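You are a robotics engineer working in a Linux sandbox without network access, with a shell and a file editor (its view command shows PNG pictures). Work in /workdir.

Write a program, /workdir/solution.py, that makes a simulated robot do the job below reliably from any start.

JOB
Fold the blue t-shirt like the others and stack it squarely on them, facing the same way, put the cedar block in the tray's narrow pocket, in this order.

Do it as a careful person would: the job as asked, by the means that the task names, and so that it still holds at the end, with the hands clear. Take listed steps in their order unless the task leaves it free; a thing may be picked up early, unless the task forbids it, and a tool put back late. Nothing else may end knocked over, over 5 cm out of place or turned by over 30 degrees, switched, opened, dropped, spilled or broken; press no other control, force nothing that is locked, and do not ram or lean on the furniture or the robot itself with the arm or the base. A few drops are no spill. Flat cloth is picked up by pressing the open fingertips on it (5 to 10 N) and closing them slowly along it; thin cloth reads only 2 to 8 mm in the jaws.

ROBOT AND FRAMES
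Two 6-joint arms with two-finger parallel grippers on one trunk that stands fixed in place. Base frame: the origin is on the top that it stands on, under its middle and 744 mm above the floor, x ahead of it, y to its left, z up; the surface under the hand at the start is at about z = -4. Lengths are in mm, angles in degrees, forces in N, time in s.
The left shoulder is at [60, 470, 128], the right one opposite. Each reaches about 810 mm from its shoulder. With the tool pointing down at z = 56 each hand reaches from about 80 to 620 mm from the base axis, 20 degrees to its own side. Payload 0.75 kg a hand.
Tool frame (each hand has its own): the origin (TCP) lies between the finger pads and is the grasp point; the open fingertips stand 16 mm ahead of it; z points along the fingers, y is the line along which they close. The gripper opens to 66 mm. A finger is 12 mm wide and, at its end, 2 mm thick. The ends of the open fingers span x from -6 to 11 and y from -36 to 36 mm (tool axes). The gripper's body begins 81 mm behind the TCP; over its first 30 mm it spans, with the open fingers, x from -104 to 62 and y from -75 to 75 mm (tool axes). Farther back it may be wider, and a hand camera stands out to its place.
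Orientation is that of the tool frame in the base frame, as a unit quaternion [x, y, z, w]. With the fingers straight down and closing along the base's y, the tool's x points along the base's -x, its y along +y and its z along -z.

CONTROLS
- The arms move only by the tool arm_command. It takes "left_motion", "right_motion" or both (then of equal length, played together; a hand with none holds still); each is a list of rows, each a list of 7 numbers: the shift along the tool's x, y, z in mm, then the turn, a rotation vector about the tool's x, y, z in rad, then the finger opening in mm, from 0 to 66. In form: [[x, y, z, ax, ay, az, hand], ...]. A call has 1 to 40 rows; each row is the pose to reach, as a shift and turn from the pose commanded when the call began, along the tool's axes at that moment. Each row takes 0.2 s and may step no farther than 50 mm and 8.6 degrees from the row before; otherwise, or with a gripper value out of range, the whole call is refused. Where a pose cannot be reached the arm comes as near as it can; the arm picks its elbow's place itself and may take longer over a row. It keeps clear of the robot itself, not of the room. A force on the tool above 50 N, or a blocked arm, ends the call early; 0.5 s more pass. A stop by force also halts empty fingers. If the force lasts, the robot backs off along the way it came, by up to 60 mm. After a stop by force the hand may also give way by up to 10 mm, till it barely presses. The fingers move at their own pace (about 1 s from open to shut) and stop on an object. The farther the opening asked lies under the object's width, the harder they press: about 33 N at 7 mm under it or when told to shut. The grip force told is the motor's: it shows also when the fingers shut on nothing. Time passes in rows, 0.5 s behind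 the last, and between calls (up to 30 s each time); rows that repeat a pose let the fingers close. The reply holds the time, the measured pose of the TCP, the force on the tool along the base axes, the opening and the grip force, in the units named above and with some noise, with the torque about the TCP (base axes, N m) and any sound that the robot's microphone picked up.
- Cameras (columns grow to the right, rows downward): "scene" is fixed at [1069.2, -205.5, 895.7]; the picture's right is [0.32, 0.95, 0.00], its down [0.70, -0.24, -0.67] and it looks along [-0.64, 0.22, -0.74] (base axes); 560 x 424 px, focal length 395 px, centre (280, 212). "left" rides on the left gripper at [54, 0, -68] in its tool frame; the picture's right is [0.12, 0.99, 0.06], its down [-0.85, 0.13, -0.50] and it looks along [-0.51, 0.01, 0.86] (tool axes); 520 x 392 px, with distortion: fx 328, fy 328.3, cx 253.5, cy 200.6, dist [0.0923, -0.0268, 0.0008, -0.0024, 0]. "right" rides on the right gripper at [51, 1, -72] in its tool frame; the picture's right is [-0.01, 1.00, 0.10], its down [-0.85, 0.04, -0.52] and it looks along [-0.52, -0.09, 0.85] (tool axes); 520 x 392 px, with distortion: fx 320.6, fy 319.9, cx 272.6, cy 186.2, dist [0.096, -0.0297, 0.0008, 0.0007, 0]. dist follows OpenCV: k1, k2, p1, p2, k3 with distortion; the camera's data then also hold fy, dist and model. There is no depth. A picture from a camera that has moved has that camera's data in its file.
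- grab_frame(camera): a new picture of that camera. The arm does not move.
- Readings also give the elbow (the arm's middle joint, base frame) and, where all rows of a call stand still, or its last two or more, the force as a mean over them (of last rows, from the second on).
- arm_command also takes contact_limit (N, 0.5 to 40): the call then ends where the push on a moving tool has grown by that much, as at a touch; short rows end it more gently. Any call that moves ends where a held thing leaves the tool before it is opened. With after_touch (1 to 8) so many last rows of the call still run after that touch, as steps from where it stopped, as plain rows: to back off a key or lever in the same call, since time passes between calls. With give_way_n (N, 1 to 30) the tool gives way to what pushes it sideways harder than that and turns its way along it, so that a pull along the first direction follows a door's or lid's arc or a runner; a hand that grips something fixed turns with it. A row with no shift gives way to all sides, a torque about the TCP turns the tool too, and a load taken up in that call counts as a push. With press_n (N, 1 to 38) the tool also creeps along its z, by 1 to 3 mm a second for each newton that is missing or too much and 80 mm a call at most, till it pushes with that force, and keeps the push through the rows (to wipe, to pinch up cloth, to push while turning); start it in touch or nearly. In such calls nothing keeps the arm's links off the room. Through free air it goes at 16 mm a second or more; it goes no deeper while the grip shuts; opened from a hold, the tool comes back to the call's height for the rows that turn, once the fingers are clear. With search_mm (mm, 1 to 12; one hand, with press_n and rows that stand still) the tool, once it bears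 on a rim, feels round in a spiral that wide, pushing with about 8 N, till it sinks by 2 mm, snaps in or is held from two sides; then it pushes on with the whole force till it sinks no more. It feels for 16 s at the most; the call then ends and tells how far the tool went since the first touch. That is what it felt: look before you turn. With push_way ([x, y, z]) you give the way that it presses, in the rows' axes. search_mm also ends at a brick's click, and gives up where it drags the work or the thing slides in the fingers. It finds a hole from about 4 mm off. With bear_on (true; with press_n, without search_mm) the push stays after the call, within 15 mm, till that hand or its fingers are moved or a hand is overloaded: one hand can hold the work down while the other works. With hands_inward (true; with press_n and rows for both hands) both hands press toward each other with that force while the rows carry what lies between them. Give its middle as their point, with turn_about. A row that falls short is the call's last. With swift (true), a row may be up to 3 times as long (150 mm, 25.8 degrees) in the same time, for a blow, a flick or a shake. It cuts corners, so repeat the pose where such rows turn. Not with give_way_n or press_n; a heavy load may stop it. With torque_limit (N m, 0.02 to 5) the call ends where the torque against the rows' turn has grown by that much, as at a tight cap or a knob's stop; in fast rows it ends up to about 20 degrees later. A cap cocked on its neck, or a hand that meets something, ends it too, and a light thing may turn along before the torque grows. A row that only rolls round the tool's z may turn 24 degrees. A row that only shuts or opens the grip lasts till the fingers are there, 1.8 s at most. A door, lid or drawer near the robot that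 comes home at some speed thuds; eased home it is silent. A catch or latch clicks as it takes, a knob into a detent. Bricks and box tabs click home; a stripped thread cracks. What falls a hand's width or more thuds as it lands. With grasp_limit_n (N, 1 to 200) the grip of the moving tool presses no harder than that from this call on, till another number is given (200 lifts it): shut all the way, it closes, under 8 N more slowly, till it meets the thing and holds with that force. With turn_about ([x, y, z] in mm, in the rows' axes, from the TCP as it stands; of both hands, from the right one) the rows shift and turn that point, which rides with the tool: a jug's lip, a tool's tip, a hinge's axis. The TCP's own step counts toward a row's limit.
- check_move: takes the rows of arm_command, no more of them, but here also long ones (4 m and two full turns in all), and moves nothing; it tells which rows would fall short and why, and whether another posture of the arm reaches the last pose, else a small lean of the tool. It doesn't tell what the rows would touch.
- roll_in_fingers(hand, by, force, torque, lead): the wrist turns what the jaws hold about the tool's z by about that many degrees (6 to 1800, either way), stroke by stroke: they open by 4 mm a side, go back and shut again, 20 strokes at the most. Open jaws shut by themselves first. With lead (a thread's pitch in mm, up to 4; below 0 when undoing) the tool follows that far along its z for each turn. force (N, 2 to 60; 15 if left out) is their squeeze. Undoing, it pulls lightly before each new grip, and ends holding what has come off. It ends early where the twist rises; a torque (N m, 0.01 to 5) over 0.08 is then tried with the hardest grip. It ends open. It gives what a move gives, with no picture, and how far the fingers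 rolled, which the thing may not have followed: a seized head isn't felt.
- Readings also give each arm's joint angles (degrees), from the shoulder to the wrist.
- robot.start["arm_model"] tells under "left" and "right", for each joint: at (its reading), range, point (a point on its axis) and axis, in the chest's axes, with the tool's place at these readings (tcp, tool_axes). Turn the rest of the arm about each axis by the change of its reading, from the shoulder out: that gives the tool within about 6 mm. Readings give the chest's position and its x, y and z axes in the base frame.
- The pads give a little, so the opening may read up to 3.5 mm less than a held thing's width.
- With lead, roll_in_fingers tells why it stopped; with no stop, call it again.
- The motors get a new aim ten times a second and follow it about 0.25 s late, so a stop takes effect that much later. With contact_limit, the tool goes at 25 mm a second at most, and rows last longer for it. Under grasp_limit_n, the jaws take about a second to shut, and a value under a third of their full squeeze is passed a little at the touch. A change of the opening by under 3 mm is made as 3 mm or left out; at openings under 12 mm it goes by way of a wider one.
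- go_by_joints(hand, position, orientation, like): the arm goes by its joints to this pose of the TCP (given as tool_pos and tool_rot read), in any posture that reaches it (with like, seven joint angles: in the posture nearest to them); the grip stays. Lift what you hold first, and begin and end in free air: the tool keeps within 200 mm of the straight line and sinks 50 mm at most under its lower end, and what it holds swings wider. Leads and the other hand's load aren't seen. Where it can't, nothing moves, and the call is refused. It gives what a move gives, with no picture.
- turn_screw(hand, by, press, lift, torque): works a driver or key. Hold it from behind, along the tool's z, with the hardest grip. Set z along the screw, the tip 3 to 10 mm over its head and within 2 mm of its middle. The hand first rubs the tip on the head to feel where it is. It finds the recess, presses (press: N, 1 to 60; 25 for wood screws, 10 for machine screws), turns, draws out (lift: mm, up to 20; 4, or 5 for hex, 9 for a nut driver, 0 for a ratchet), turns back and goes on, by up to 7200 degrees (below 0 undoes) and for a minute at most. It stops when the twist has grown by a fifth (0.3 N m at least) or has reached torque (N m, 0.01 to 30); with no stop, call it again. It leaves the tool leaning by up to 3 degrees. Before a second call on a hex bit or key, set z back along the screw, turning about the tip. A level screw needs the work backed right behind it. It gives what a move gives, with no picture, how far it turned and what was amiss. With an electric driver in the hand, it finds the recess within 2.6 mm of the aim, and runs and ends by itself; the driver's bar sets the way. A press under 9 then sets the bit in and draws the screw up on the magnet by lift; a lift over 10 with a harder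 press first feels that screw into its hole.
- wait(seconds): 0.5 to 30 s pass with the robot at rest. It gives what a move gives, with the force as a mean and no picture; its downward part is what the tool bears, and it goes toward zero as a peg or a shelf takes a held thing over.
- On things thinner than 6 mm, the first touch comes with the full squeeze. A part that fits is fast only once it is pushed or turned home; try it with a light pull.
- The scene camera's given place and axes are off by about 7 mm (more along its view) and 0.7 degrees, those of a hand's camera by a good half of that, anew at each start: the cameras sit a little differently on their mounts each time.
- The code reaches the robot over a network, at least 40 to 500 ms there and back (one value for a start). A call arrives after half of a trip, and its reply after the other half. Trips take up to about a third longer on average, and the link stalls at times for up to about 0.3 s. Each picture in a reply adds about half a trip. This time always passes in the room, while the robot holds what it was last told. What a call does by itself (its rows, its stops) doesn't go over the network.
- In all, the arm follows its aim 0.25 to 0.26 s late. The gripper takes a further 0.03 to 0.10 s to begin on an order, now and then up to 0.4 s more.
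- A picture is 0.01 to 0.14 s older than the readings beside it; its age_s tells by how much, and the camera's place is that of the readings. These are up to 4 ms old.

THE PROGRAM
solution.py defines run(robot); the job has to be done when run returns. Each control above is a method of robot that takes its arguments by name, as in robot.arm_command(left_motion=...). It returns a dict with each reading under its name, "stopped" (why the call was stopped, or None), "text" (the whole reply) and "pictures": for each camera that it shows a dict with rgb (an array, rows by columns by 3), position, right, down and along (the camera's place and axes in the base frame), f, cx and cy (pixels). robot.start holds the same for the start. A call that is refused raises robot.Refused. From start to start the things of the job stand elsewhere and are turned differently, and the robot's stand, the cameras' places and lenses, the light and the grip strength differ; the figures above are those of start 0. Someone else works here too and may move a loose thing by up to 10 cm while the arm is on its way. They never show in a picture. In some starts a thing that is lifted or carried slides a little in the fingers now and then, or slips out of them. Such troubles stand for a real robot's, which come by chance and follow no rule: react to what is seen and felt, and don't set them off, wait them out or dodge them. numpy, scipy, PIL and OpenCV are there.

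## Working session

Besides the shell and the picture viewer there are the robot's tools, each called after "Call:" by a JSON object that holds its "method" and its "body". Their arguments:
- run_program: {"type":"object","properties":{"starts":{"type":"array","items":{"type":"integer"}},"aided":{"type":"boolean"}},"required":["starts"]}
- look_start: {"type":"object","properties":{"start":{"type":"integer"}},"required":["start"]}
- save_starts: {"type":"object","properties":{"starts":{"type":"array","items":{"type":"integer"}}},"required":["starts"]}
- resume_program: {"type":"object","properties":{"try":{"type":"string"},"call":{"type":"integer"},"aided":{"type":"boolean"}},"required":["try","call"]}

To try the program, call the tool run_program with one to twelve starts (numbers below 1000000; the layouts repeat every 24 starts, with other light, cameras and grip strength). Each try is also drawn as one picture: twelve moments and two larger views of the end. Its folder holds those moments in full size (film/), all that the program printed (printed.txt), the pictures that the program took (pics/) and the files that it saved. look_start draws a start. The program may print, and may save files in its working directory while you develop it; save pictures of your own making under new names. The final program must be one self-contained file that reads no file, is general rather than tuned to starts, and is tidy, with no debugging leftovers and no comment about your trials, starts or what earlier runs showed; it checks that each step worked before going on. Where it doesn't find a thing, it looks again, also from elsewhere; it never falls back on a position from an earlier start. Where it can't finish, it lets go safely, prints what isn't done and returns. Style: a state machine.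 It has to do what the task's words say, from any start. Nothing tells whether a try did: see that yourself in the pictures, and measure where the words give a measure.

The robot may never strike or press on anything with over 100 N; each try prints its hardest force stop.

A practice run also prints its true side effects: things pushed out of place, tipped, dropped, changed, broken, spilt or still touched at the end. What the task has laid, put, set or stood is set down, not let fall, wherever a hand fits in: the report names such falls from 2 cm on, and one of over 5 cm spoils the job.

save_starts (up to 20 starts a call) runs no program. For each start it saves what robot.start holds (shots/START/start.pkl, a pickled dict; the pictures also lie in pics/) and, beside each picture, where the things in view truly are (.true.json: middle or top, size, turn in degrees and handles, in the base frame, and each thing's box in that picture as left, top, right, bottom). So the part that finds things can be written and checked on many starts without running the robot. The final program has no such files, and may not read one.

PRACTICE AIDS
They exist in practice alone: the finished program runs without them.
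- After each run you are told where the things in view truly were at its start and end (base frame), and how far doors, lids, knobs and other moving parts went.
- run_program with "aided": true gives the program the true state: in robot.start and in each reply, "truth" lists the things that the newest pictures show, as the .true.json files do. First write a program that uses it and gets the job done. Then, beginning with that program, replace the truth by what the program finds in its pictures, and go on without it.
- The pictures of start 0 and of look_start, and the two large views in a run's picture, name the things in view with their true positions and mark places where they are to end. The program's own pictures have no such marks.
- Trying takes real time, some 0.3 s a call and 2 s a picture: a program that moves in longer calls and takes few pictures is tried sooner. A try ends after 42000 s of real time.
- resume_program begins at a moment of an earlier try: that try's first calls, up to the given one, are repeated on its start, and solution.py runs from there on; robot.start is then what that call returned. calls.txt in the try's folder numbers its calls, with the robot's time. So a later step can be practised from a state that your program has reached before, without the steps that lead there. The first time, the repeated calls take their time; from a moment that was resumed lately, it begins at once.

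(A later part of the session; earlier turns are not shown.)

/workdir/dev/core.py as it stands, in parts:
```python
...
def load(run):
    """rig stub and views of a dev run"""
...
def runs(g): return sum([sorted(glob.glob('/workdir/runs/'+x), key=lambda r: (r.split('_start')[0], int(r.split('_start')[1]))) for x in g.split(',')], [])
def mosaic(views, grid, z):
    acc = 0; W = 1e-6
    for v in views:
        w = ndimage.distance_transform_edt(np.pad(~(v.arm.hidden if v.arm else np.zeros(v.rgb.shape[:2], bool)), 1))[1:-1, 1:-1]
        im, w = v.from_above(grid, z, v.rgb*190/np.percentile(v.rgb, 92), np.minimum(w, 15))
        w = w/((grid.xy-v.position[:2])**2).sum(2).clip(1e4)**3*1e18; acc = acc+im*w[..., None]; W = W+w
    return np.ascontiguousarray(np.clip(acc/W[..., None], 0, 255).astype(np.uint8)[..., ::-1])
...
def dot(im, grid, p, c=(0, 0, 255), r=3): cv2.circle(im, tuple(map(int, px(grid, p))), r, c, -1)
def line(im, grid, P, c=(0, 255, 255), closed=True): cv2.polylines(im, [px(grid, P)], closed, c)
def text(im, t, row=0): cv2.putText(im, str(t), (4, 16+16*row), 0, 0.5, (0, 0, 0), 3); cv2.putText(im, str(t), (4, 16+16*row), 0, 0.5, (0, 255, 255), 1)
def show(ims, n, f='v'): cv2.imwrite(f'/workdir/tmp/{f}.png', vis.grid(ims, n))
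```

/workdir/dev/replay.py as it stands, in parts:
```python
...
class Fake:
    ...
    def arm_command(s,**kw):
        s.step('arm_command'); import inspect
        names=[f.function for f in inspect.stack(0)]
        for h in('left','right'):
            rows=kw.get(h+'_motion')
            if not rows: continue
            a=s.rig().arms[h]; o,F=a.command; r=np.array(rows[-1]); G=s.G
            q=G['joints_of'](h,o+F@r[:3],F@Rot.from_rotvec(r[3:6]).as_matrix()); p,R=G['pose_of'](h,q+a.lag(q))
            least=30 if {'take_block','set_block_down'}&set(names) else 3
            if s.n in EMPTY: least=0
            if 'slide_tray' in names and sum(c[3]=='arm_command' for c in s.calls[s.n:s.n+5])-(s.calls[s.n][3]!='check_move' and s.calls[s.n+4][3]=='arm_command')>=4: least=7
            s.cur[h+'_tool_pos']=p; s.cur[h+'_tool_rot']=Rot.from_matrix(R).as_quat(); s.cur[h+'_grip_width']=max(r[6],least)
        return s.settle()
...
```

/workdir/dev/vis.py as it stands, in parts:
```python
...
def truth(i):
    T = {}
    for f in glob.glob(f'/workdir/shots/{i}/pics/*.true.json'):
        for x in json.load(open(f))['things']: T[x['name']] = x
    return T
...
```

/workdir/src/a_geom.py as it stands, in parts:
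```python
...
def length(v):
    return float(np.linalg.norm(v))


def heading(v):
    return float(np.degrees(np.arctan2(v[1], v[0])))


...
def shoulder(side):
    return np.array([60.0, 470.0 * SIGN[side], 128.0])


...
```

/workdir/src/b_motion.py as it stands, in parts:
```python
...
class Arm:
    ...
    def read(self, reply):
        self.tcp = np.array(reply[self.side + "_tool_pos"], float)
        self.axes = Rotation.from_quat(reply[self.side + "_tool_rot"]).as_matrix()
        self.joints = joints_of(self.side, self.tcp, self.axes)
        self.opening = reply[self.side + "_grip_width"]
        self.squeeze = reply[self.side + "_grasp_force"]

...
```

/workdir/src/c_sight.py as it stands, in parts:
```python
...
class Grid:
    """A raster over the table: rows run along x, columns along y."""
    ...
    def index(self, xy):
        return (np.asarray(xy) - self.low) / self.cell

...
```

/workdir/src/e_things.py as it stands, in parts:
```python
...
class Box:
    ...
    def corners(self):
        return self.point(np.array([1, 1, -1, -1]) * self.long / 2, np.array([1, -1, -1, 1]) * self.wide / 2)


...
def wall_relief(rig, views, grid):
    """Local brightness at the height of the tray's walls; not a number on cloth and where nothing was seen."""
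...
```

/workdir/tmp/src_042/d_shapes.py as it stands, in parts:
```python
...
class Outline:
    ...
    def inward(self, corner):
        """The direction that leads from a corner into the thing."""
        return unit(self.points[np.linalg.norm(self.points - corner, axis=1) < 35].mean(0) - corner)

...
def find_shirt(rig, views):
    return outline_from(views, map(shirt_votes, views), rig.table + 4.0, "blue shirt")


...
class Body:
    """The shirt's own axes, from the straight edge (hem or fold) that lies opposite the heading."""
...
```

```bash
cd /workdir && for s in 1012 1013 1019; do echo "#### $s"; grep -E "^==|~|!!" runs/042_start$s/dev.txt | cut -c1-220; done; sed -n 150,200p runs/042_start1013/calls.txt | tr '\n' ';'; echo; sed -n 165,193p runs/042_start1012/calls.txt | tr '\n' ';'
```

```text
#### 1012
== gauge 0
    ~ calibrate 0.3335004321083348
== survey 44
    ~ folded_shirt (Box([ 319.8 -280.5] 176.8° 213x178), np.float64(40.0))
    ~ fit_tray (np.float64(2.780665349006652), Box([ 286.6 -275.6] -4.0° 316x235))
    ~ fit_tray (np.float64(2.7811475216150283), Box([ 287.1 -275.7] -4.2° 316x235))
== park_block 54
    ~ find_block Box([319.8 427.6] 153.4° 41x33)
    ~ block_near Box([320.  426.7] 150.6° 40x31)
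    ~ block_near Box([319.3 426.7] 150.3° 40x31)
    ~ crowding 0.0
    ~ crowding 0.0
    ~ block_near Box([358.8 486.6] 139.1° 40x30)
!! TROUBLE park_block the block does not lie where it was seen
== park_block+ 69
    ~ find_block Box([358.5 487.8] 138.8° 41x32)
    ~ block_near Box([358.7 486.9] 138.8° 40x30)
    ~ block_near Box([358.8 487. ] 139.4° 40x31)
    ~ crowding 0.0
    ~ crowding 0.0
    ~ block_near Box([358.9 486.5] 138.8° 40x29)
    ~ block_near Box([137.4 -87.4] 9.5° 40x30)
== draw_out 88
    ~ find_shirt (312, '[12° w166 wav15 l179 chest0 [432.9 361. ]]', '[-67° w81 wav2 l238 chest0 [441.5 462.8]]')
    ~ find_shirt (310, '[12° w153 wav23 l186 chest0 [418.  376.8]]', '[-68° w79 wav4 l241 chest0 [439.4 463.5]]')
    ~ shift_seen [-1.5  0. ]
== inspect 104
    ~ find_shirt (455, '[-12° w278 wav32 l208 chest0 [343.3 116.2]]', '[-16° w203 wav12 l205 chest0 [346.  155.6]]')
== spread 113
    ~ shift_seen [0. 0.]
    ~ shift_seen [-3.  0.]
== inspect+ 120
    ~ find_shirt (957, '[-2° w268 wav5 l314 chest372 [218.6 197.8]]', '[-75° w279 wav40 l425 chest282 [361.6 354.1]]')
== lay_flat 129
    ~ shift_seen [ 0.  -1.5]
    ~ shift_seen [0.  1.5]
== inspect++ 136
    ~ find_shirt (1415, '[-12° w263 wav2 l433 chest323 [138.7 141.6]]', '[-15° w262 wav10 l432 chest322 [139.1 142.3]]')
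== halve 145
    ~ shift_seen [ 0.  -1.5]
    ~ shift_seen [0.  1.5]
== inspect+++ 152
    ~ find_shirt (809, '[-4° w158 wav13 l348 chest288 [123.   54.9]]', '[-48° w352 wav7 l220 chest0 [241.9 226.2]]')
== spread+ 161
    ~ shift_seen [1.5 0. ]
    ~ shift_seen [ 0.  -1.5]
== inspect++++ 168
    ~ find_shirt (998, '[-20° w251 wav13 l350 chest442 [170.3 172. ]]', '[-20° w251 wav13 l350 chest442 [170.3 172. ]]')
== lay_flat+ 177
#### 1013
== gauge 0
    ~ calibrate 0.36457842629769
== survey 44
    ~ folded_shirt (Box([ 424.  -380.4] 141.9° 213x180), np.float64(38.0))
    ~ fit_tray (np.float64(0.3637115826271465), Box([ 353.4 -380. ] -2.0° 344x256))
    ~ fit_tray (np.float64(2.4057872611284226), Box([ 404.6 -361.5] -39.1° 300x223))
== park_block 54
    ~ find_block Box([351.2 240.6] 73.3° 36x27)
    ~ block_near Box([353.1 240.4] 74.7° 36x27)
    ~ block_near Box([352.8 240.5] 76.0° 36x27)
    ~ crowding 0.0
    ~ crowding 0.0
    ~ block_near Box([352.9 240.3] 74.7° 36x26)
    ~ block_near Box([135.5 -84.3] 7.1° 37x26)
== draw_out 73
    ~ find_shirt (288, '[30° w145 wav20 l181 chest0 [379.2 306.2]]', '[-75° w154 wav19 l200 chest0 [412.8 414.2]]')
    ~ find_shirt (300, '[30° w143 wav23 l182 chest0 [374.  308.9]]', '[-75° w156 wav18 l201 chest0 [411.9 414.2]]')
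    ~ shift_seen [-1.5 -3. ]
== inspect 89
    ~ find_shirt (607, '[10° w283 wav16 l230 chest0 [311.8 101.5]]', '[-40° w172 wav26 l251 chest0 [344.8 298.5]]')
== spread 98
    ~ shift_seen [-1.5  0. ]
    ~ shift_seen [0. 0.]
== inspect+ 105
    ~ find_shirt (996, '[4° w288 wav5 l330 chest336 [191.4 112.4]]', '[-68° w338 wav45 l402 chest306 [352.2 295.2]]')
== lay_flat 114
    ~ shift_seen [0. 0.]
    ~ shift_seen [0. 0.]
== inspect++ 121
    ~ find_shirt (1316, '[-10° w292 wav2 l418 chest315 [131.8 141.4]]', '[-15° w288 wav17 l418 chest317 [131.9 144.3]]')
== halve 130
    ~ shift_seen [0. 0.]
    ~ shift_seen [0. 0.]
== inspect+++ 137
    ~ find_shirt (728, '[-2° w110 wav18 l344 chest280 [137.1  58.3]]', '[-45° w312 wav2 l219 chest0 [235.1 201.8]]')
== fetch_tray 146
    ~ folded_shirt (Box([ 422.5 -381.5] 142.1° 211x179), np.float64(40.0))
    ~ fit_tray (np.float64(2.43736907497346), Box([ 403.9 -362.2] -39.1° 300x223))
    ~ fit_tray (np.float64(2.4778770736336693), Box([ 404.4 -362.5] -38.9° 300x223))
    ~ fit_tray (np.float64(0.8080974013924553), Box([ 401.  -363.5] -39.9° 300x223))
== fetch_tray+ 162
#### 1019
== gauge 0
    ~ calibrate 0.3006764594232668
== survey 44
    ~ folded_shirt (Box([ 408.8 -480.6] 149.4° 215x178), np.float64(40.0))
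    ~ fit_tray (np.float64(0.48817612371221186), Box([ 324.5 -478.5] 0.0° 316x235))
    ~ fit_tray (np.float64(4.52615050126075), Box([ 378. -460.] -31.6° 341x254))
== park_block 54
    ~ find_block Box([423.3 308.2] 159.4° 46x35)
    ~ block_near Box([425.  308.4] 159.0° 44x33)
    ~ block_near Box([424.7 308.7] 159.0° 43x33)
    ~ crowding 0.0
    ~ crowding 0.0
    ~ block_near Box([424.6 308.5] 158.2° 43x32)
    ~ block_near Box([136.6 -84.4] 9.5° 44x33)
== draw_out 73
    ~ find_shirt (279, '[8° w96 wav17 l194 chest0 [547.  285.4]]', '[-71° w81 wav3 l228 chest0 [570.2 353.1]]')
    ~ find_shirt (290, '[-14° w120 wav16 l184 chest0 [539.7 252.7]]', '[-15° w120 wav16 l184 chest0 [539.7 252.7]]')
    ~ shift_seen TROUBLE the shirt does not lie where it was seen
!! TROUBLE draw_out the shirt does not lie where it was seen
== draw_out+ 89
    ~ find_shirt (275, '[4° w89 wav21 l195 chest0 [547.2 292.2]]', '[-70° w79 wav2 l229 chest0 [570.  353.4]]')
    ~ find_shirt (287, '[-15° w121 wav18 l184 chest0 [540.  252.7]]', '[-15° w121 wav18 l184 chest0 [540.  252.7]]')
    ~ shift_seen TROUBLE the shirt does not lie where it was seen
!! TROUBLE draw_out the shirt does not lie where it was seen
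== draw_out++ 105
150 210.7 s arm_command;151 210.8 s grab_frame;152 213.9 s arm_command;153 213.9 s grab_frame;154 215.8 s check_move;155 218.2 s arm_command;156 218.3 s grab_frame;157 219.6 s arm_command;158 222.0 s arm_command;159 226.6 s arm_command;160 226.7 s check_move;161 226.8 s check_move;162 229.0 s arm_command;163 231.2 s arm_command;164 233.4 s arm_command;165 234.8 s arm_command;166 235.5 s arm_command;167 242.6 s arm_command;168 242.7 s grab_frame;169 245.4 s arm_command;170 245.4 s grab_frame;171 248.1 s arm_command;172 248.2 s grab_frame;173 250.2 s arm_command;174 250.3 s grab_frame;175 255.0 s arm_command;176 255.1 s grab_frame;177 255.2 s grab_frame;178 257.2 s arm_command;179 257.3 s grab_frame;180 257.4 s grab_frame;181 259.0 s arm_command;182 259.1 s grab_frame;183 259.2 s grab_frame;184 263.2 s arm_command;185 263.2 s grab_frame;186 263.4 s grab_frame;187 264.7 s arm_command;188 265.7 s arm_command;189 268.1 s arm_command;190 273.2 s arm_command;191 277.6 s arm_command;192 281.0 s arm_command;193 289.6 s arm_command;194 291.8 s arm_command;195 292.6 s arm_command;196 294.4 s arm_command;197 294.4 s grab_frame;198 296.9 s arm_command;199 296.9 s grab_frame;200 299.6 s arm_command;
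165 263.3 s arm_command;166 264.5 s arm_command;167 271.2 s arm_command;168 279.3 s arm_command;169 281.9 s arm_command;170 282.1 s grab_frame;171 282.5 s grab_frame;172 284.6 s arm_command;173 284.9 s grab_frame;174 285.3 s grab_frame;175 287.4 s arm_command;176 287.6 s grab_frame;177 288.0 s grab_frame;178 291.2 s arm_command;179 291.5 s grab_frame;180 291.9 s grab_frame;181 293.5 s arm_command;182 294.6 s arm_command;183 301.4 s arm_command;184 309.2 s arm_command;185 311.9 s arm_command;186 312.2 s grab_frame;187 312.6 s grab_frame;188 314.7 s arm_command;189 315.0 s grab_frame;190 315.4 s grab_frame;191 317.3 s arm_command;192 317.6 s grab_frame;193 317.9 s grab_frame;
```

```bash
cd /workdir && cat dev/steps.py; cat dev/flow.sh; cd dev && python3 steps.py 042_start1012
```

```text
GAUGE_POSES = [((330, 200, 260), -90, (0, 0)), ((220, 80, 150), -120, (0, 0)), ((260, -60, 200), -70, (0, 0)),
               ((300, 30, 140), -55, (20, 10)), ((400, 20, 140), -30, (0, 0)), ((220, 200, 200), -20, (20, -25)),
               ((330, 60, 250), 20, (-15, 0)), ((420, 230, 200), 30, (-25, -25)), ((240, 100, 160), 60, (15, -10)),
               ((380, 120, 150), 95, (0, -25))]
def gauge(rig, T):
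    for h in SIDES: rig.swing(h, own_side(rig, h, (330, 440, 260), -20))
    rig.look('scene')
    views = []
    for h in SIDES:
        for p in GAUGE_POSES:
            rig.move({h: [own_side(rig, h, *p)]}, pace=46, trim=False); views.append(rig.look(h))
        rest(rig, h)
    log('cal', calibrate(rig, views), rig.table, rig.left.error, rig.right.error)
def shirt(T):
    t = T.thing('blue'); log('    truth', np.array(t['own_corners']+[t['neck']]).astype(int).tolist(), t['top_z'], t['lies_open'])
    return [np.array(p[:2]) for p in t['own_corners']]+[np.array(t['neck'][:2])]
_shift_seen = shift_seen
def shift_seen(*a):
    s = _shift_seen(*a); log('    shift', s); return s
def run(robot):
    T = Tap(robot); rig = Rig(T); T.attach(rig)
    try:
        for step in STEPS:
            T.mark(step.__name__); step(rig, T)
        T.mark('end')
    except Exception: log(traceback.format_exc()); print(traceback.format_exc()[-200:])
    finally: T.save()
for r in "$@"; do echo "## $r"; grep -E "^==|~ find_shirt|!!" runs/$r/dev.txt | sed -E 's/ \[[-0-9. ]*\]\]/]/g; s/ +~ find_shirt//' | tr -d "'" | awk '/^== inspect/{p=1} !p{next} /^==/{printf "%s ", $2; next}{print}'; echo; doneTraceback (most recent call last):
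  File "/workdir/dev/steps.py", line 17, in <module>
    _shift_seen = shift_seen
                  ^^^^^^^^^^
NameError: name 'shift_seen' is not defined
```

View /workdir/tmp/v.png

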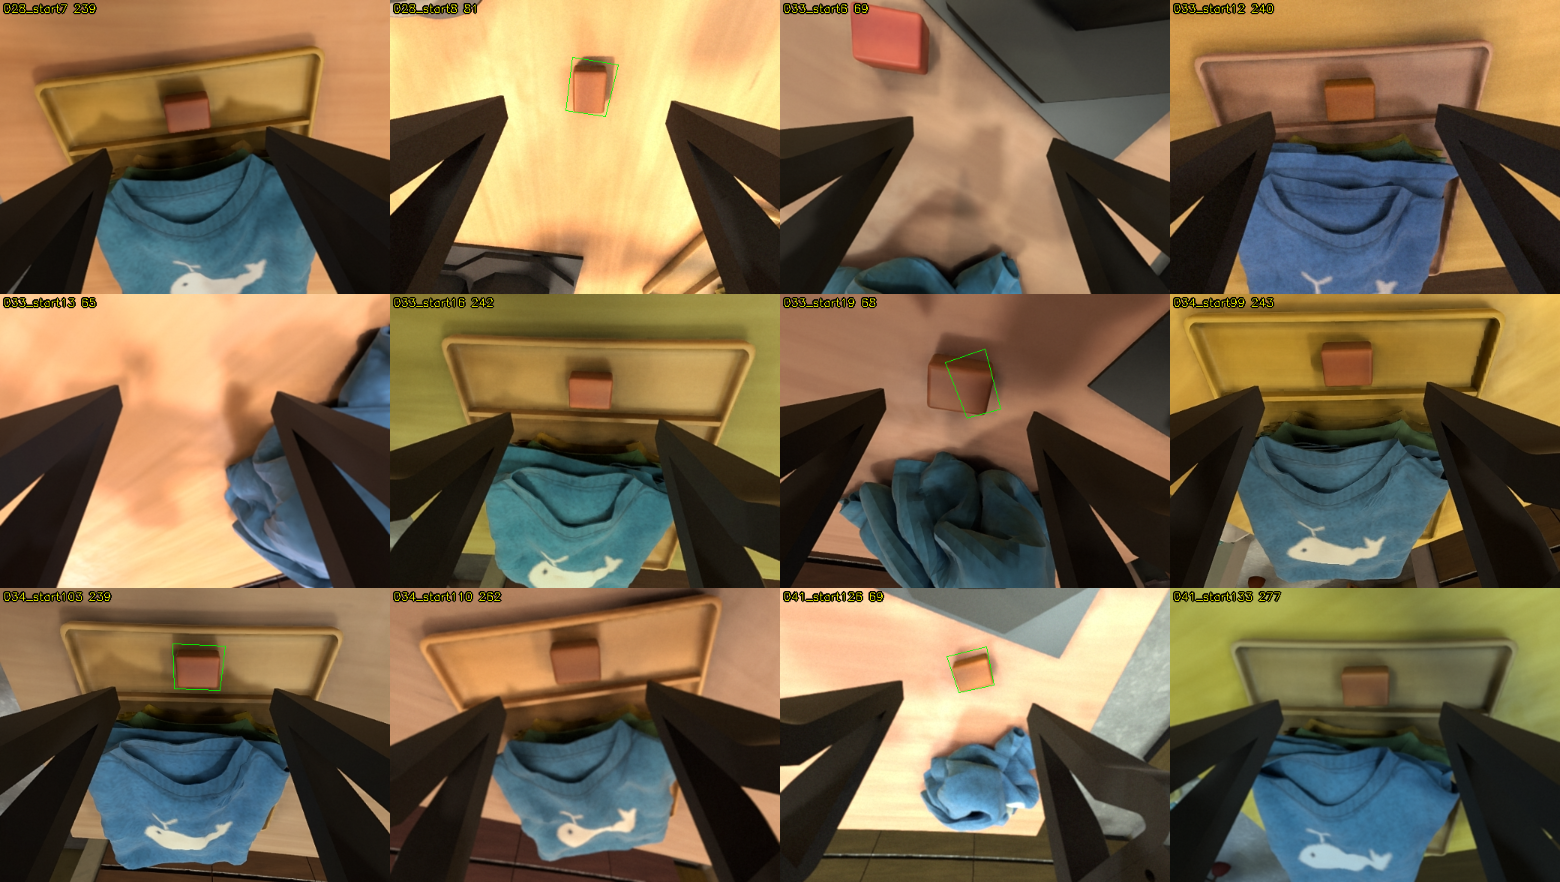

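```bash
cd /workdir/dev && cat bodies.py | head -20; cat > insp.py <<'EOF'
"""insp.py runs : mosaics of each inspect"""
from core import *
ims=[]
for run in runs(sys.argv[1]):
    rig,V,L=load(run)
    for k in L['marks']:
        W=[v for v in V if v.label==k]
        if not k.startswith('inspect') or not W: continue
        g=Grid((50,-200),(680,480),1.3); im=mosaic(W,g,rig.table+4)
        with suppress(Trouble):
            o=find_shirt(rig,W); line(im,g,o.rim)
            for a,c in((0,(0,0,255)),(-45,(0,255,0))):
                b=Body(o,a)
                if abs(b.angle-a)<25:
                    for p in b.corners.values(): dot(im,g,p,c)
        text(im,run.split('/')[-1]+' '+k); ims.append(im)
show(ims,int(sys.argv[2]) if len(sys.argv)>2 else 3)
EOF
python3 insp.py 042_start1012
```

```text
from core import *
for run in runs(sys.argv[1]):
    L=pickle.load(open(run+'/log.pkl','rb')); K=list(L['marks']); out=[]
    for a,b,c in zip(K,K[1:],K[2:]):
        v=L['marks'][c]['extra'].get('shirt')
        if not b.startswith('inspect') or v is None or a.startswith('draw'): continue
        o=Outline(Grid(v[0], v[0]+(np.array(v[3])-.5)*v[1], v[1]), np.unpackbits(v[2])[:np.prod(v[3])].reshape(v[3]) > 0)
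        B=Body(o,-45 if a.startswith('halve') else 0)
        out.append(f"{a[:3]} A{o.area/1000:.0f} {B.angle:.0f}° w{B.width:.0f} v{B.waviness:.0f} l{B.long:.0f}"+(f" c{length(np.subtract(*B.sides(FOLD_LINE).values())):.0f}" if a.startswith('lay') else ''))
    print(run.split('start')[1],' | '.join(out[:int(sys.argv[2])]))
```

View /workdir/tmp/v.png

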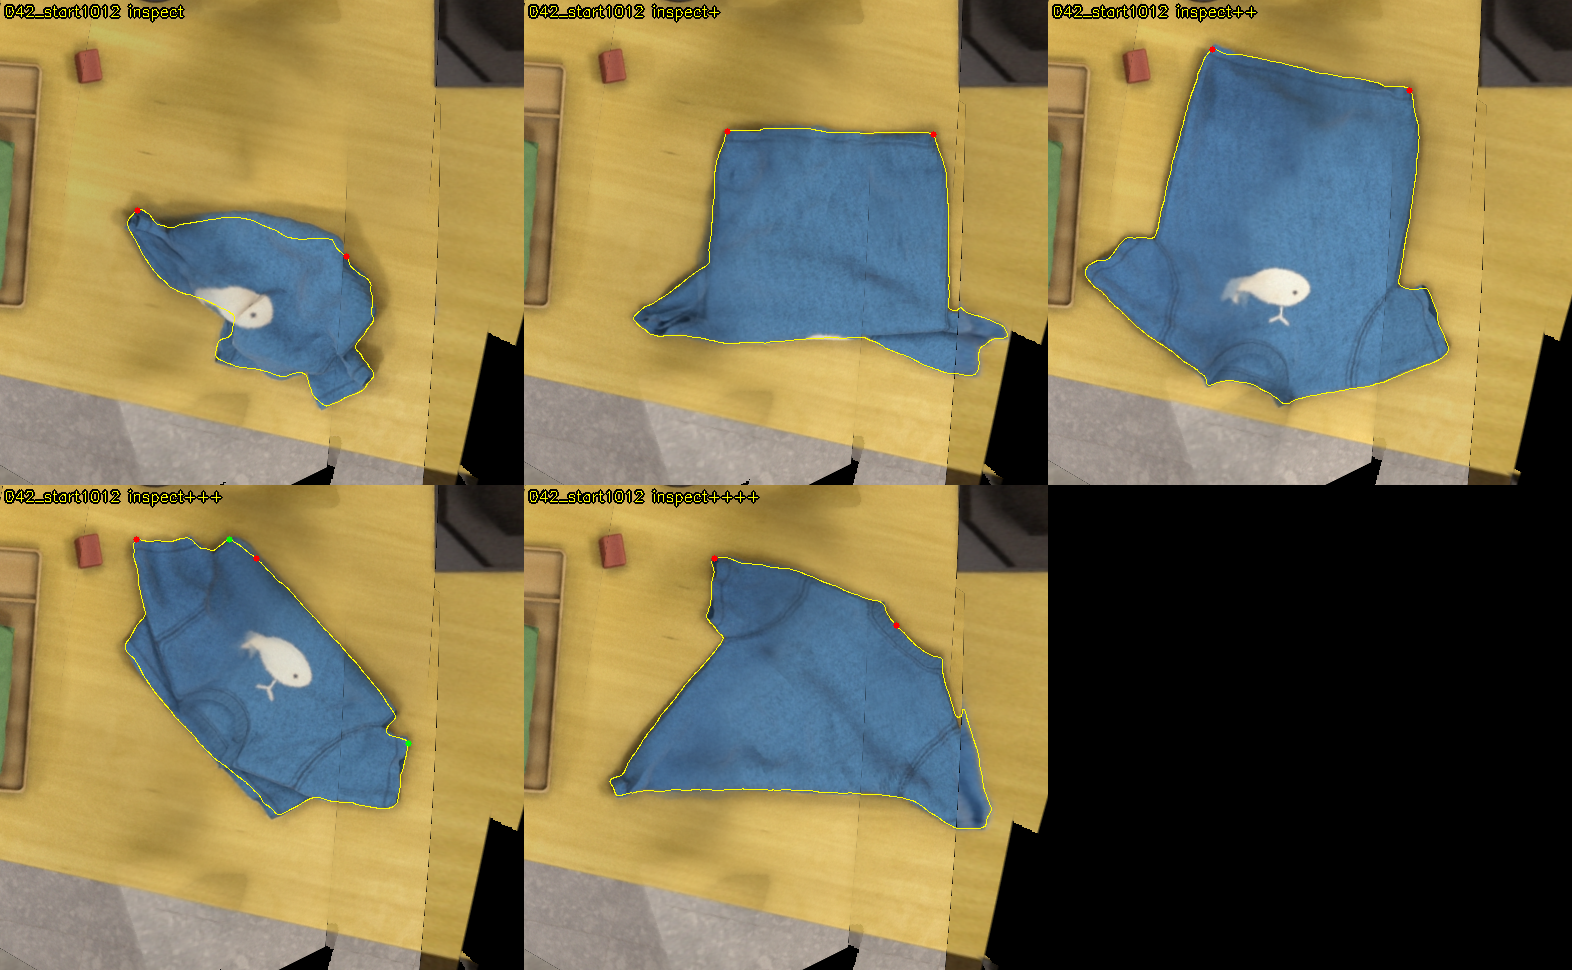

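```bash
cd /workdir && python3 - <<'EOF'
s=open('dev/replay.py').read()
i=s.index("            if 'slide_tray' in names"); j=s.index("\n",i)
s=s[:i]+"""            if 'slide_tray' in names:
                rest=[c[3] for c in s.calls[s.n:]]+['grab_frame']
                if rest[:rest.index('grab_frame')].count('arm_command')>3: least=7"""+s[j:]
open('dev/replay.py','w').write(s)
EOF
timeout 550 python3 dev/replay.py 042_start1013 &
cd dev; cat > x8.py <<'EOF'
from core import *
rig,V,L=load('/workdir/runs/042_start1019')
W=[v for v in V if v.label=='draw_out']
ims=[np.ascontiguousarray(v.rgb[...,::-1].astype(np.uint8)) for v in W[-4:]]
o=find_shirt(rig,W[-4:-1]); g=Grid(o.middle-[147,195],o.middle+[147,195],.75)
for w in (W[-4:-1],W[-1:]):
    im=mosaic(w,g,rig.table+4); line(im,g,o.rim)
    inner = o.rim[o.rim[:, 1] < o.middle[1]]
    sleeve = inner[np.linalg.norm(inner - o.middle, axis=1).argmax()]; dot(im,g,sleeve); dot(im,g,sleeve+12*o.inward(sleeve),(0,255,0)); dot(im,g,np.array([668,159]),(255,0,255)); ims.append(im)
show(ims,3)
EOF
python3 x8.py; wait; grep -A400 "== check_stack" /workdir/runs/042_start1013/dev.txt | grep -E "^==|~|!!" | head -20; grep -A32 "== draw_out " /workdir/runs/042_start1019/dev.txt | cut -c1-170
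```

```text
/workdir/runs/042_start1013
check_stack: the tray's walls are not in sight
check_stack: the tray's walls are not in sight
return_tray: the tray's walls are not in sight
return_tray: the tray's walls are not in sight
return_tray: the tray's walls are not in sight
return_tray: the tray's walls are not in sight
return_tray: the tray's walls are not in sight
return_tray: the tray's walls are not in sight
place_block: the tray's walls are not in sight
place_block: the tray's walls are not in sight
place_block: the tray's walls are not in sight
place_block: the tray's walls are not in sight
place_block: the tray's walls are not in sight
place_block: the tray's walls are not in sight
Not done: the blue shirt is not folded squarely on the pile; the cedar block is not in the tray's narrow pocket; the tray is not back in its place
== check_stack 194
    ~ folded_shirt (Box([ 354.8 -214. ] -97.4° 214x183), np.float64(70.0))
    ~ fit_tray (np.float64(1.2080527396872607), Box([ 340.9 -245.2] 89.0° 300x223))
    ~ fit_tray (np.float64(1.20850665683299), Box([ 339.9 -244.7] 89.6° 300x223))
!! TROUBLE check_stack the tray's walls are not in sight
== check_stack+ 207
    ~ folded_shirt (Box([ 354.2 -212.7] -97.9° 211x186), np.float64(70.0))
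    ~ fit_tray (np.float64(0.5563731864094729), Box([ 317.6 -268.2] -1.0° 332x247))
    ~ fit_tray (np.float64(1.1900927365720277), Box([ 340.  -245.3] 89.1° 297x221))
!! TROUBLE check_stack the tray's walls are not in sight
== return_tray 221
    ~ folded_shirt (Box([ 354.3 -213. ] -97.9° 211x185), np.float64(70.0))
    ~ fit_tray (np.float64(0.5643913173079487), Box([ 315.7 -218.7] -3.0° 325x242))
    ~ fit_tray (np.float64(1.1985726168602706), Box([ 340.1 -244.6] 89.1° 297x221))
!! TROUBLE return_tray the tray's walls are not in sight
== return_tray+ 235
    ~ folded_shirt (Box([ 354.  -213.1] -97.8° 211x186), np.float64(70.0))
    ~ fit_tray (np.float64(0.5549805534854535), Box([ 323.8 -263.6] -1.0° 348x258))
    ~ fit_tray (np.float64(1.1901756127029657), Box([ 339.9 -244.7] 89.2° 297x221))
!! TROUBLE return_tray the tray's walls are not in sight
== draw_out 73
[74] draw_out rows=4 t=113.0 real=9   ['']
    l [247.7 400.7 345.5] d=[-2.3  0.7  2.3] yaw=0 lean=[ 1. -0.] F=[-1.2, 0.1, -0.6] w=66.0 g=0.1
    r [ 250.4 -400.6  345.5] d=[ 0.4 -0.6  2.3] yaw=0 lean=[1. 0.] F=[0.1, -0.8, 0.2] w=66.0 g=0.1
    ~ find_shirt (279, '[8° w96 wav17 l194 chest0 [547.  285.4]]', '[-71° w81 wav3 l228 chest0 [570.2 353.1]]')
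[77] draw_out rows=4 t=115.5 real=9   ['']
    r [ 330.  -440.   253.2] d=[-0. -0.  0.] yaw=20 lean=[0. 0.] F=[0.1, -0.8, 0.2] w=66.0 g=0.1
[78] draw_out rows=11 t=118.6 real=9   ['']
    l [618.  187.5 254.2] d=[ 0.6 -0.   1. ] yaw=70 lean=[ 33. -17.] F=[-1.2, 0.1, -0.6] w=66.0 g=0.1
[80] draw_out rows=12 t=122.1 real=9   ['']
    l [564.5 280.  252.3] d=[ 1.1 -1.1 -0.9] yaw=-10 lean=[16. -6.] F=[-1.2, 0.1, -0.6] w=66.0 g=0.1
[82] draw_out rows=9 t=125.0 real=9   ['']
    l [616.2 345.5 255.8] d=[-1.2  0.1  2.6] yaw=-70 lean=[24. -5.] F=[-1.2, 0.1, -0.6] w=66.0 g=0.1
    ~ find_shirt (290, '[-14° w120 wav16 l184 chest0 [539.7 252.7]]', '[-15° w120 wav16 l184 chest0 [539.7 252.7]]')
[84] draw_out rows=9 t=128.5 real=10   ['']
    l [677.4 146.6  50.4] d=[ 2.  -3.7  1.2] yaw=-66 lean=[ 20. -44.] F=[-1.2, 0.1, -0.6] w=66.0 g=0.1
    ~ shift_seen TROUBLE the shirt does not lie where it was seen
!! TROUBLE draw_out the shirt does not lie where it was seen
[86] draw_out rows=4 t=130.4 real=10   ['']
    l [675.4 150.3 143.3] d=[0.  0.  0.1] yaw=-66 lean=[ 25. -47.] F=[-1.2, 0.1, -0.6] w=66.0 g=0.1
[87] draw_out rows=2 t=131.6 real=10   ['']
    r [ 330.  -440.   253.2] d=[-0. -0.  0.] yaw=20 lean=[0. 0.] F=[0.1, -0.8, 0.2] w=66.0 g=0.1
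[88] draw_out rows=12 t=134.7 real=10   ['']
    l [330.  440.  253.3] d=[-0.   0.   0.1] yaw=-20 lean=[0. 0.] F=[-1.2, 0.1, -0.6] w=66.0 g=0.1
[89] draw_out rows=1 t=135.7 real=10   ['']
    r [ 330.  -440.   253.2] d=[-0. -0.  0.] yaw=20 lean=[0. 0.] F=[0.1, -0.8, 0.2] w=66.0 g=0.1
== draw_out+ 89
[90] draw_out rows=4 t=137.2 real=10   ['']
    l [249.9 402.7 346.1] d=[-0.1  2.7  2.9] yaw=0 lean=[ 1. -0.] F=[-1.2, 0.1, -0.6] w=66.0 g=0.1
    r [ 248.3 -399.6  347. ] d=[-1.7  0.4  3.8] yaw=0 lean=[1. 0.] F=[0.1, -0.8, 0.2] w=66.0 g=0.1
    ~ find_shirt (275, '[4° w89 wav21 l195 chest0 [547.2 292.2]]', '[-70° w79 wav2 l229 chest0 [570.  353.4]]')
[93] draw_out rows=4 t=139.7 real=10   ['']
    r [ 330.  -440.   253.2] d=[-0. -0.  0.] yaw=20 lean=[0. 0.] F=[0.1, -0.8, 0.2] w=66.0 g=0.1
```

View /workdir/tmp/v.png

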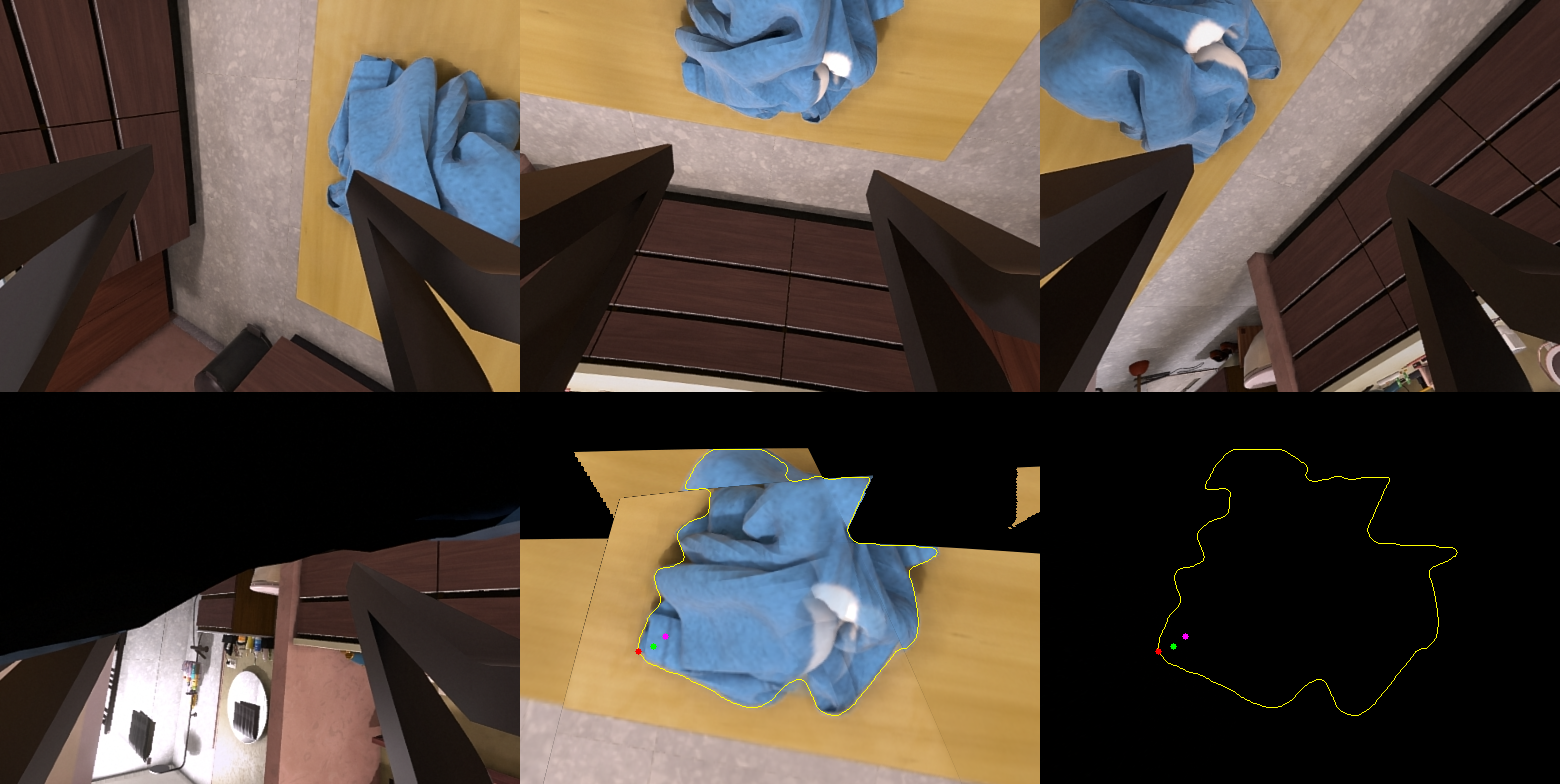

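Call:
{"method": "save_starts", "body": {"starts": [2003,2027,2051,2075,2099,2123,2147,2171,1992,2016,2040,2064,2088,2112,1999,2023,2047,2071,2095,2119]}}

```text
shots/2003: start.pkl, pics/000_scene.true.json, pics/000_right.true.json, pics/000_left.true.json
shots/2027: start.pkl, pics/000_scene.true.json, pics/000_right.true.json, pics/000_left.true.json
shots/2051: start.pkl, pics/000_scene.true.json, pics/000_right.true.json, pics/000_left.true.json
shots/2075: start.pkl, pics/000_scene.true.json, pics/000_right.true.json, pics/000_left.true.json
shots/2099: start.pkl, pics/000_scene.true.json, pics/000_right.true.json, pics/000_left.true.json
shots/2123: start.pkl, pics/000_scene.true.json, pics/000_right.true.json, pics/000_left.true.json
shots/2147: start.pkl, pics/000_scene.true.json, pics/000_right.true.json, pics/000_left.true.json
shots/2171: start.pkl, pics/000_scene.true.json, pics/000_right.true.json, pics/000_left.true.json
shots/1992: start.pkl, pics/000_scene.true.json, pics/000_right.true.json, pics/000_left.true.json
shots/2016: start.pkl, pics/000_scene.true.json, pics/000_right.true.json, pics/000_left.true.json
shots/2040: start.pkl, pics/000_scene.true.json, pics/000_right.true.json, pics/000_left.true.json
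shots/2064: start.pkl, pics/000_scene.true.json, pics/000_right.true.json, pics/000_left.true.json
shots/2088: start.pkl, pics/000_scene.true.json, pics/000_right.true.json, pics/000_left.true.json
shots/2112: start.pkl, pics/000_scene.true.json, pics/000_right.true.json, pics/000_left.true.json
shots/1999: start.pkl, pics/000_scene.true.json, pics/000_right.true.json, pics/000_left.true.json
shots/2023: start.pkl, pics/000_scene.true.json, pics/000_right.true.json, pics/000_left.true.json
shots/2047: start.pkl, pics/000_scene.true.json, pics/000_right.true.json, pics/000_left.true.json
shots/2071: start.pkl, pics/000_scene.true.json, pics/000_right.true.json, pics/000_left.true.json
shots/2095: start.pkl, pics/000_scene.true.json, pics/000_right.true.json, pics/000_left.true.json
shots/2119: start.pkl, pics/000_scene.true.json, pics/000_right.true.json, pics/000_left.true.json
```

```bash
cd /workdir/dev && cat > geo.py <<'EOF'
from core import *
R=[]
for d in glob.glob('/workdir/shots/*'):
    n=int(d.split('/')[-1]); T=vis.truth(n); f=lambda k:next((t for t in T.values() if k in t['name']),None)
    b,c,p,t=f('blue'),f('cedar'),f('pocket'),f('bamboo')
    sl=np.array(b['own_corners'][2][:2]); m=np.array(b['centre'][:2]); S=shoulder('left')[:2]; SR=shoulder('right')[:2]
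    pp=np.array((p.get('centre') or p.get('top'))[:2]) if p else np.zeros(2)
    cc=np.array(c['centre'][:2]) if c else S
    R.append((n%24,n,length(sl-S),heading(sl-m),heading(sl-S),length(cc-S),length(cc-m),*pp,length(pp-SR),p['yaw']-90 if p else 0))
R=np.array(sorted(R)).round().astype(int)
if len(sys.argv)>1:
    for r in R:
        if str(r[0]) in sys.argv[1:]: print(r)
else:
  for k in range(24):
    r=R[R[:,0]==k]; print(k,len(r),' '.join(f'{a}..{b}' for a,b in zip(r.min(0)[2:],r.max(0)[2:])))
EOF
python3 geo.py; python3 geo.py 11; python3 -c "
import pickle; s=pickle.load(open('/workdir/shots/4/start.pkl','rb')); m=s['arm_model']['left']; print([j['range'] for j in (m['joints'] if isinstance(m,dict) and 'joints' in m else m)])"
cd ../runs; for r in 034* 039* 040* 041*; do grep -h "fit_tray" $r/dev.txt | sed -E 's/.*float64\(([0-9.]{4}).*/\1/' | tr '\n' ' '; echo $r; done | grep -E "034|041"
```

```text
0 8 528..621 -59..-59 -16..-12 245..343 212..212 366..443 -424..-392 309..391 23..27
1 2 616..616 -60..-60 -21..-21 348..348 194..194 235..235 -319..-319 231..231 -2..-2
2 2 562..562 -47..-47 -3..-3 335..335 201..201 393..393 -342..-342 357..357 8..8
3 2 422..422 -44..-44 -5..-5 172..172 220..220 382..382 -286..-286 371..371 -23..-23
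4 2 537..537 -60..-60 -22..-22 270..270 192..192 164..164 -270..-270 225..225 -4..-4
5 2 509..509 -41..-41 -24..-24 365..365 132..132 310..310 -286..-286 310..310 -38..-38
6 2 415..415 -30..-30 5..5 150..150 186..186 372..372 -263..-263 374..374 16..16
7 8 655..655 -42..-42 -16..-16 391..391 179..179 327..327 -396..-396 277..277 -2..-2
8 2 444..444 -73..-73 -27..-27 281..281 100..100 336..336 -322..-322 313..313 -10..-10
9 2 441..441 -52..-52 -17..-17 252..252 208..208 234..234 -342..-342 216..216 2..2
10 2 321..321 -60..-60 -34..-34 137..137 161..161 310..310 -428..-428 254..254 23..23
11 10 683..683 -63..-63 -27..-27 395..395 208..208 262..263 -390..-390 217..218 -31..-31
12 1 598..598 -61..-61 -22..-22 314..314 217..217 457..457 -387..-387 406..406 -1..-1
13 1 497..497 -51..-51 -10..-10 279..279 154..154 468..468 -338..-338 429..429 -19..-19
14 1 622..622 -61..-61 -15..-15 355..355 201..201 292..292 -483..-483 232..232 27..27
15 1 551..551 -35..-35 -19..-19 325..325 142..142 338..338 -435..-435 280..280 -3..-3
16 1 328..328 -62..-62 -28..-28 256..256 109..109 273..273 -365..-365 237..237 4..4
17 1 615..615 -59..-59 -21..-21 364..364 174..174 287..287 -400..-400 238..238 -12..-12
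18 1 559..559 -85..-85 -36..-36 273..273 227..227 230..230 -559..-559 192..192 17..17
19 1 375..375 -65..-65 -32..-32 230..230 147..147 286..286 -477..-477 226..226 23..23
20 1 407..407 -35..-35 -4..-4 153..153 249..249 309..309 -424..-424 253..253 12..12
21 1 634..634 -54..-54 -20..-20 361..361 199..199 323..323 -448..-448 264..264 0..0
22 1 465..465 -48..-48 -7..-7 188..188 204..204 405..405 -231..-231 420..420 -6..-6
23 1 299..299 -62..-62 -29..-29 151..151 127..127 286..286 -444..-444 227..227 32..32
[  11   11  683  -63  -27  395  208  263 -390  218  -31]
[  11 1019  683  -63  -27  395  208  263 -390  218  -31]
[  11 2003  683  -63  -27  395  208  262 -390  217  -31]
[  11 2027  683  -63  -27  395  208  262 -390  217  -31]
[  11 2051  683  -63  -27  395  208  262 -390  217  -31]
[  11 2075  683  -63  -27  395  208  262 -390  217  -31]
[  11 2099  683  -63  -27  395  208  263 -390  218  -31]
[  11 2123  683  -63  -27  395  208  262 -390  217  -31]
[  11 2147  683  -63  -27  395  208  262 -390  217  -31]
[  11 2171  683  -63  -27  395  208  262 -390  217  -31]
2.57 2.62 2.83 2.77 0.76 2.14 2.21 2.21 2.26 2.17 2.15 0.51 1.95 1.92 034_start100
0.36 3.11 3.01 2.97 0.89 2.88 2.87 2.50 2.55 2.42 2.42 1.29 2.70 2.61 034_start101
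2.99 3.00 3.09 3.02 0.86 2.39 2.44 1.97 1.94 2.00 1.96 0.67 2.47 2.45 034_start103
3.94 3.90 3.93 3.88 0.83 3.58 3.83 3.31 3.09 3.32 3.18 0.87 3.47 3.30 034_start104
0.44 3.63 3.58 3.59 1.11 3.12 3.23 2.90 2.97 3.12 2.98 0.76 2.89 2.95 034_start106
0.29 3.41 3.04 3.12 0.63 3.06 3.19 2.69 2.58 2.82 2.69 0.81 0.20 2.84 0.85 3.48 3.47 034_start110
0.89 3.28 2.98 2.98 1.06 3.19 3.16 1.04 3.09 3.03 1.08 3.18 3.14 1.04 2.77 2.74 2.37 2.14 2.22 2.10 0.96 2.97 3.06 034_start114
3.65 3.94 3.71 3.55 0.85 3.51 3.44 2.91 2.85 2.97 2.86 0.73 0.33 2.50 0.69 0.96 2.66 0.78 0.92 2.61 0.76 2.81 2.48 034_start117
0.30 3.35 3.45 3.51 0.67 3.42 3.33 3.38 3.27 3.55 3.38 0.87 0.14 2.98 0.73 0.15 2.96 0.84 0.18 3.06 0.78 3.20 3.21 034_start119
2.87 2.94 2.97 2.91 0.86 2.89 2.93 2.66 2.53 2.76 2.59 0.50 0.29 2.37 0.88 2.28 2.06 034_start97
3.36 3.27 3.18 3.21 0.77 3.61 3.33 3.60 3.54 3.57 3.45 0.60 3.05 3.14 034_start98
0.49 3.04 2.94 2.92 0.83 2.89 2.90 2.69 2.78 2.87 2.83 0.58 2.19 2.13 034_start99
0.40 2.51 2.57 2.42 0.97 3.01 2.87 2.90 2.71 2.93 2.83 0.77 2.41 2.35 041_start120
1.35 3.59 3.80 3.70 0.75 3.31 3.38 3.41 3.43 3.46 3.36 0.78 3.11 3.02 041_start126
3.58 3.74 3.79 3.70 0.54 3.24 3.32 3.00 2.95 3.11 3.06 0.60 3.11 2.95 3.27 3.12 041_start129
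0.65 3.58 3.72 3.68 0.84 3.03 3.01 3.01 3.01 3.05 2.99 0.63 3.41 3.30 041_start131
3.14 3.24 2.82 2.78 1.27 3.12 2.99 2.79 2.83 2.93 2.92 0.97 2.49 2.43 041_start132
0.72 2.58 2.57 2.47 0.97 2.27 2.30 2.32 2.12 2.32 2.15 0.76 2.29 2.42 041_start133
2.96 3.02 3.00 2.94 0.88 2.79 2.82 2.34 2.29 2.34 2.35 0.74 1.98 1.96 041_start135
3.92 4.16 4.24 4.11 0.82 3.72 3.72 3.40 3.31 3.33 3.27 0.67 3.20 3.24 0.89 3.11 3.12 041_start137
0.48 3.39 3.44 3.48 0.71 3.17 3.19 3.02 3.11 3.08 3.01 0.66 2.72 2.71 041_start139
2.95 2.81 3.08 2.87 0.90 3.12 3.12 3.01 2.87 3.12 3.02 0.91 2.75 2.58 041_start140
3.19 3.29 3.12 3.15 0.70 2.91 2.88 2.68 2.58 2.74 2.74 0.62 2.82 2.84 041_start141
2.96 3.29 041_start142Traceback (most recent call last):
  File "<string>", line 2, in <module>
    import pickle; s=pickle.load(open('/workdir/shots/4/start.pkl','rb')); m=s['arm_model']['left']; print([j['range'] for j in (m['joints'] if isinstance(m,dict) and 'joints' in m else m)])
                                                                                                            ~^^^^^^^^^
TypeError: string indices must be integers, not 'str'
```

```bash
cd /workdir/dev && cat > x8.py <<'EOF'
from core import *
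ims=[]
for run,k in (('042_start1013','survey'),('042_start1013','check_stack'),('041_start135','check_stack')):
    rig,V,L=load('/workdir/runs/'+run)
    W=[v for v in V if v.label==k and v.camera=='right'][-(3 if k=='survey' else 4):]
    m=np.array([404,-361] if k=='survey' else [340,-245]); g=Grid(m-220,m+220,1.)
    ims.append(mosaic(W,g,rig.table+15)); r=wall_relief(rig,W,g); ims.append(cv2.cvtColor(np.clip(128+np.nan_to_num(r)*400,0,255).astype(np.uint8),cv2.COLOR_GRAY2BGR))
show(ims[::2]+ims[1::2],3)
EOF
python3 x8.py; for r in 041_start131 041_start141; do grep -A34 "== draw_out " /workdir/runs/$r/dev.txt | grep -E "    l |shift" | tail -7| cut -c1-170; done; python3 -c "
import pickle; s=pickle.load(open('/workdir/shots/4/start.pkl','rb')); m=s['arm_model']['left']; print(m['range'])"
```

```text
    ~ shift_seen [18. 18.]
    l [531.3 207.   22.8] d=[-1.2 -2.4 -1.1] yaw=-187 lean=[0. 0.] F=[-1.5, 0.2, 1.9] w=35.9 g=0.0
    l [530.9 206.7   4.6] d=[-1.6 -2.6  0.7] yaw=-187 lean=[0. 0.] F=[0.3, -0.8, 3.1] w=35.9 g=0.0
    l [533.4 210.8  -9.9] d=[  0.9   1.5 -13.8] yaw=-187 lean=[0. 0.] F=[0.3, -0.6, 6.3] w=0.0 g=25.9
    l [532.6 208.7 145.2] d=[ 0.2 -0.7  2.3] yaw=-187 lean=[ 2. -1.] F=[-1.4, 0.4, -2.8] w=25.0 g=0.0
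    l [330.7 443.1 256.3] d=[0.7 3.1 3.4] yaw=-20 lean=[0. 0.] F=[5.0, -0.9, 2.0] w=64.0 g=0.0
    l [250.3 399.3 344. ] d=[ 0.3 -0.7  1.1] yaw=0 lean=[ 1. -0.] F=[0.0, 0.7, -2.8] w=64.0 g=0.1
    l [663.6 247.2  26.9] d=[ 1.1 -1.7  0. ] yaw=-68 lean=[ 12. -30.] F=[-2.3, 0.4, 1.9] w=35.5 g=0.1
    l [661.1 248.7   5.8] d=[-1.4 -0.2 -1.1] yaw=-68 lean=[ 12. -30.] F=[0.7, -0.4, 2.3] w=35.5 g=0.0
    l [667.1 240.7   0.1] d=[ 4.6 -8.2 -6.8] yaw=-68 lean=[ 12. -30.] F=[-10.2, 2.9, 8.0] w=6.3 g=5.3
    l [339.  -39.5 126.9] d=[-1.   0.5 -4.9] yaw=-90 lean=[  6. -11.] F=[0.6, -0.1, -2.9] w=39.7 g=0.0
    l [199.  361.6 288. ] d=[-1.   1.6  2.2] yaw=-90 lean=[0. 0.] F=[1.4, -2.9, 2.2] w=65.7 g=0.0
    l [400.1 241.  286.1] d=[0.1 1.  0.3] yaw=-90 lean=[0. 0.] F=[-5.6, 3.7, -4.9] w=65.7 g=0.0
    l [461.2 361.5 286.4] d=[1.2 1.5 0.6] yaw=-90 lean=[0. 0.] F=[-7.3, 1.9, -5.2] w=65.7 g=0.2
[[-175.0, 175.0], [-104.0, 70.0], [0.0, 0.0], [2.0, 178.0], [-175.0, 175.0], [-105.0, 126.0], [-175.0, 175.0]]
```

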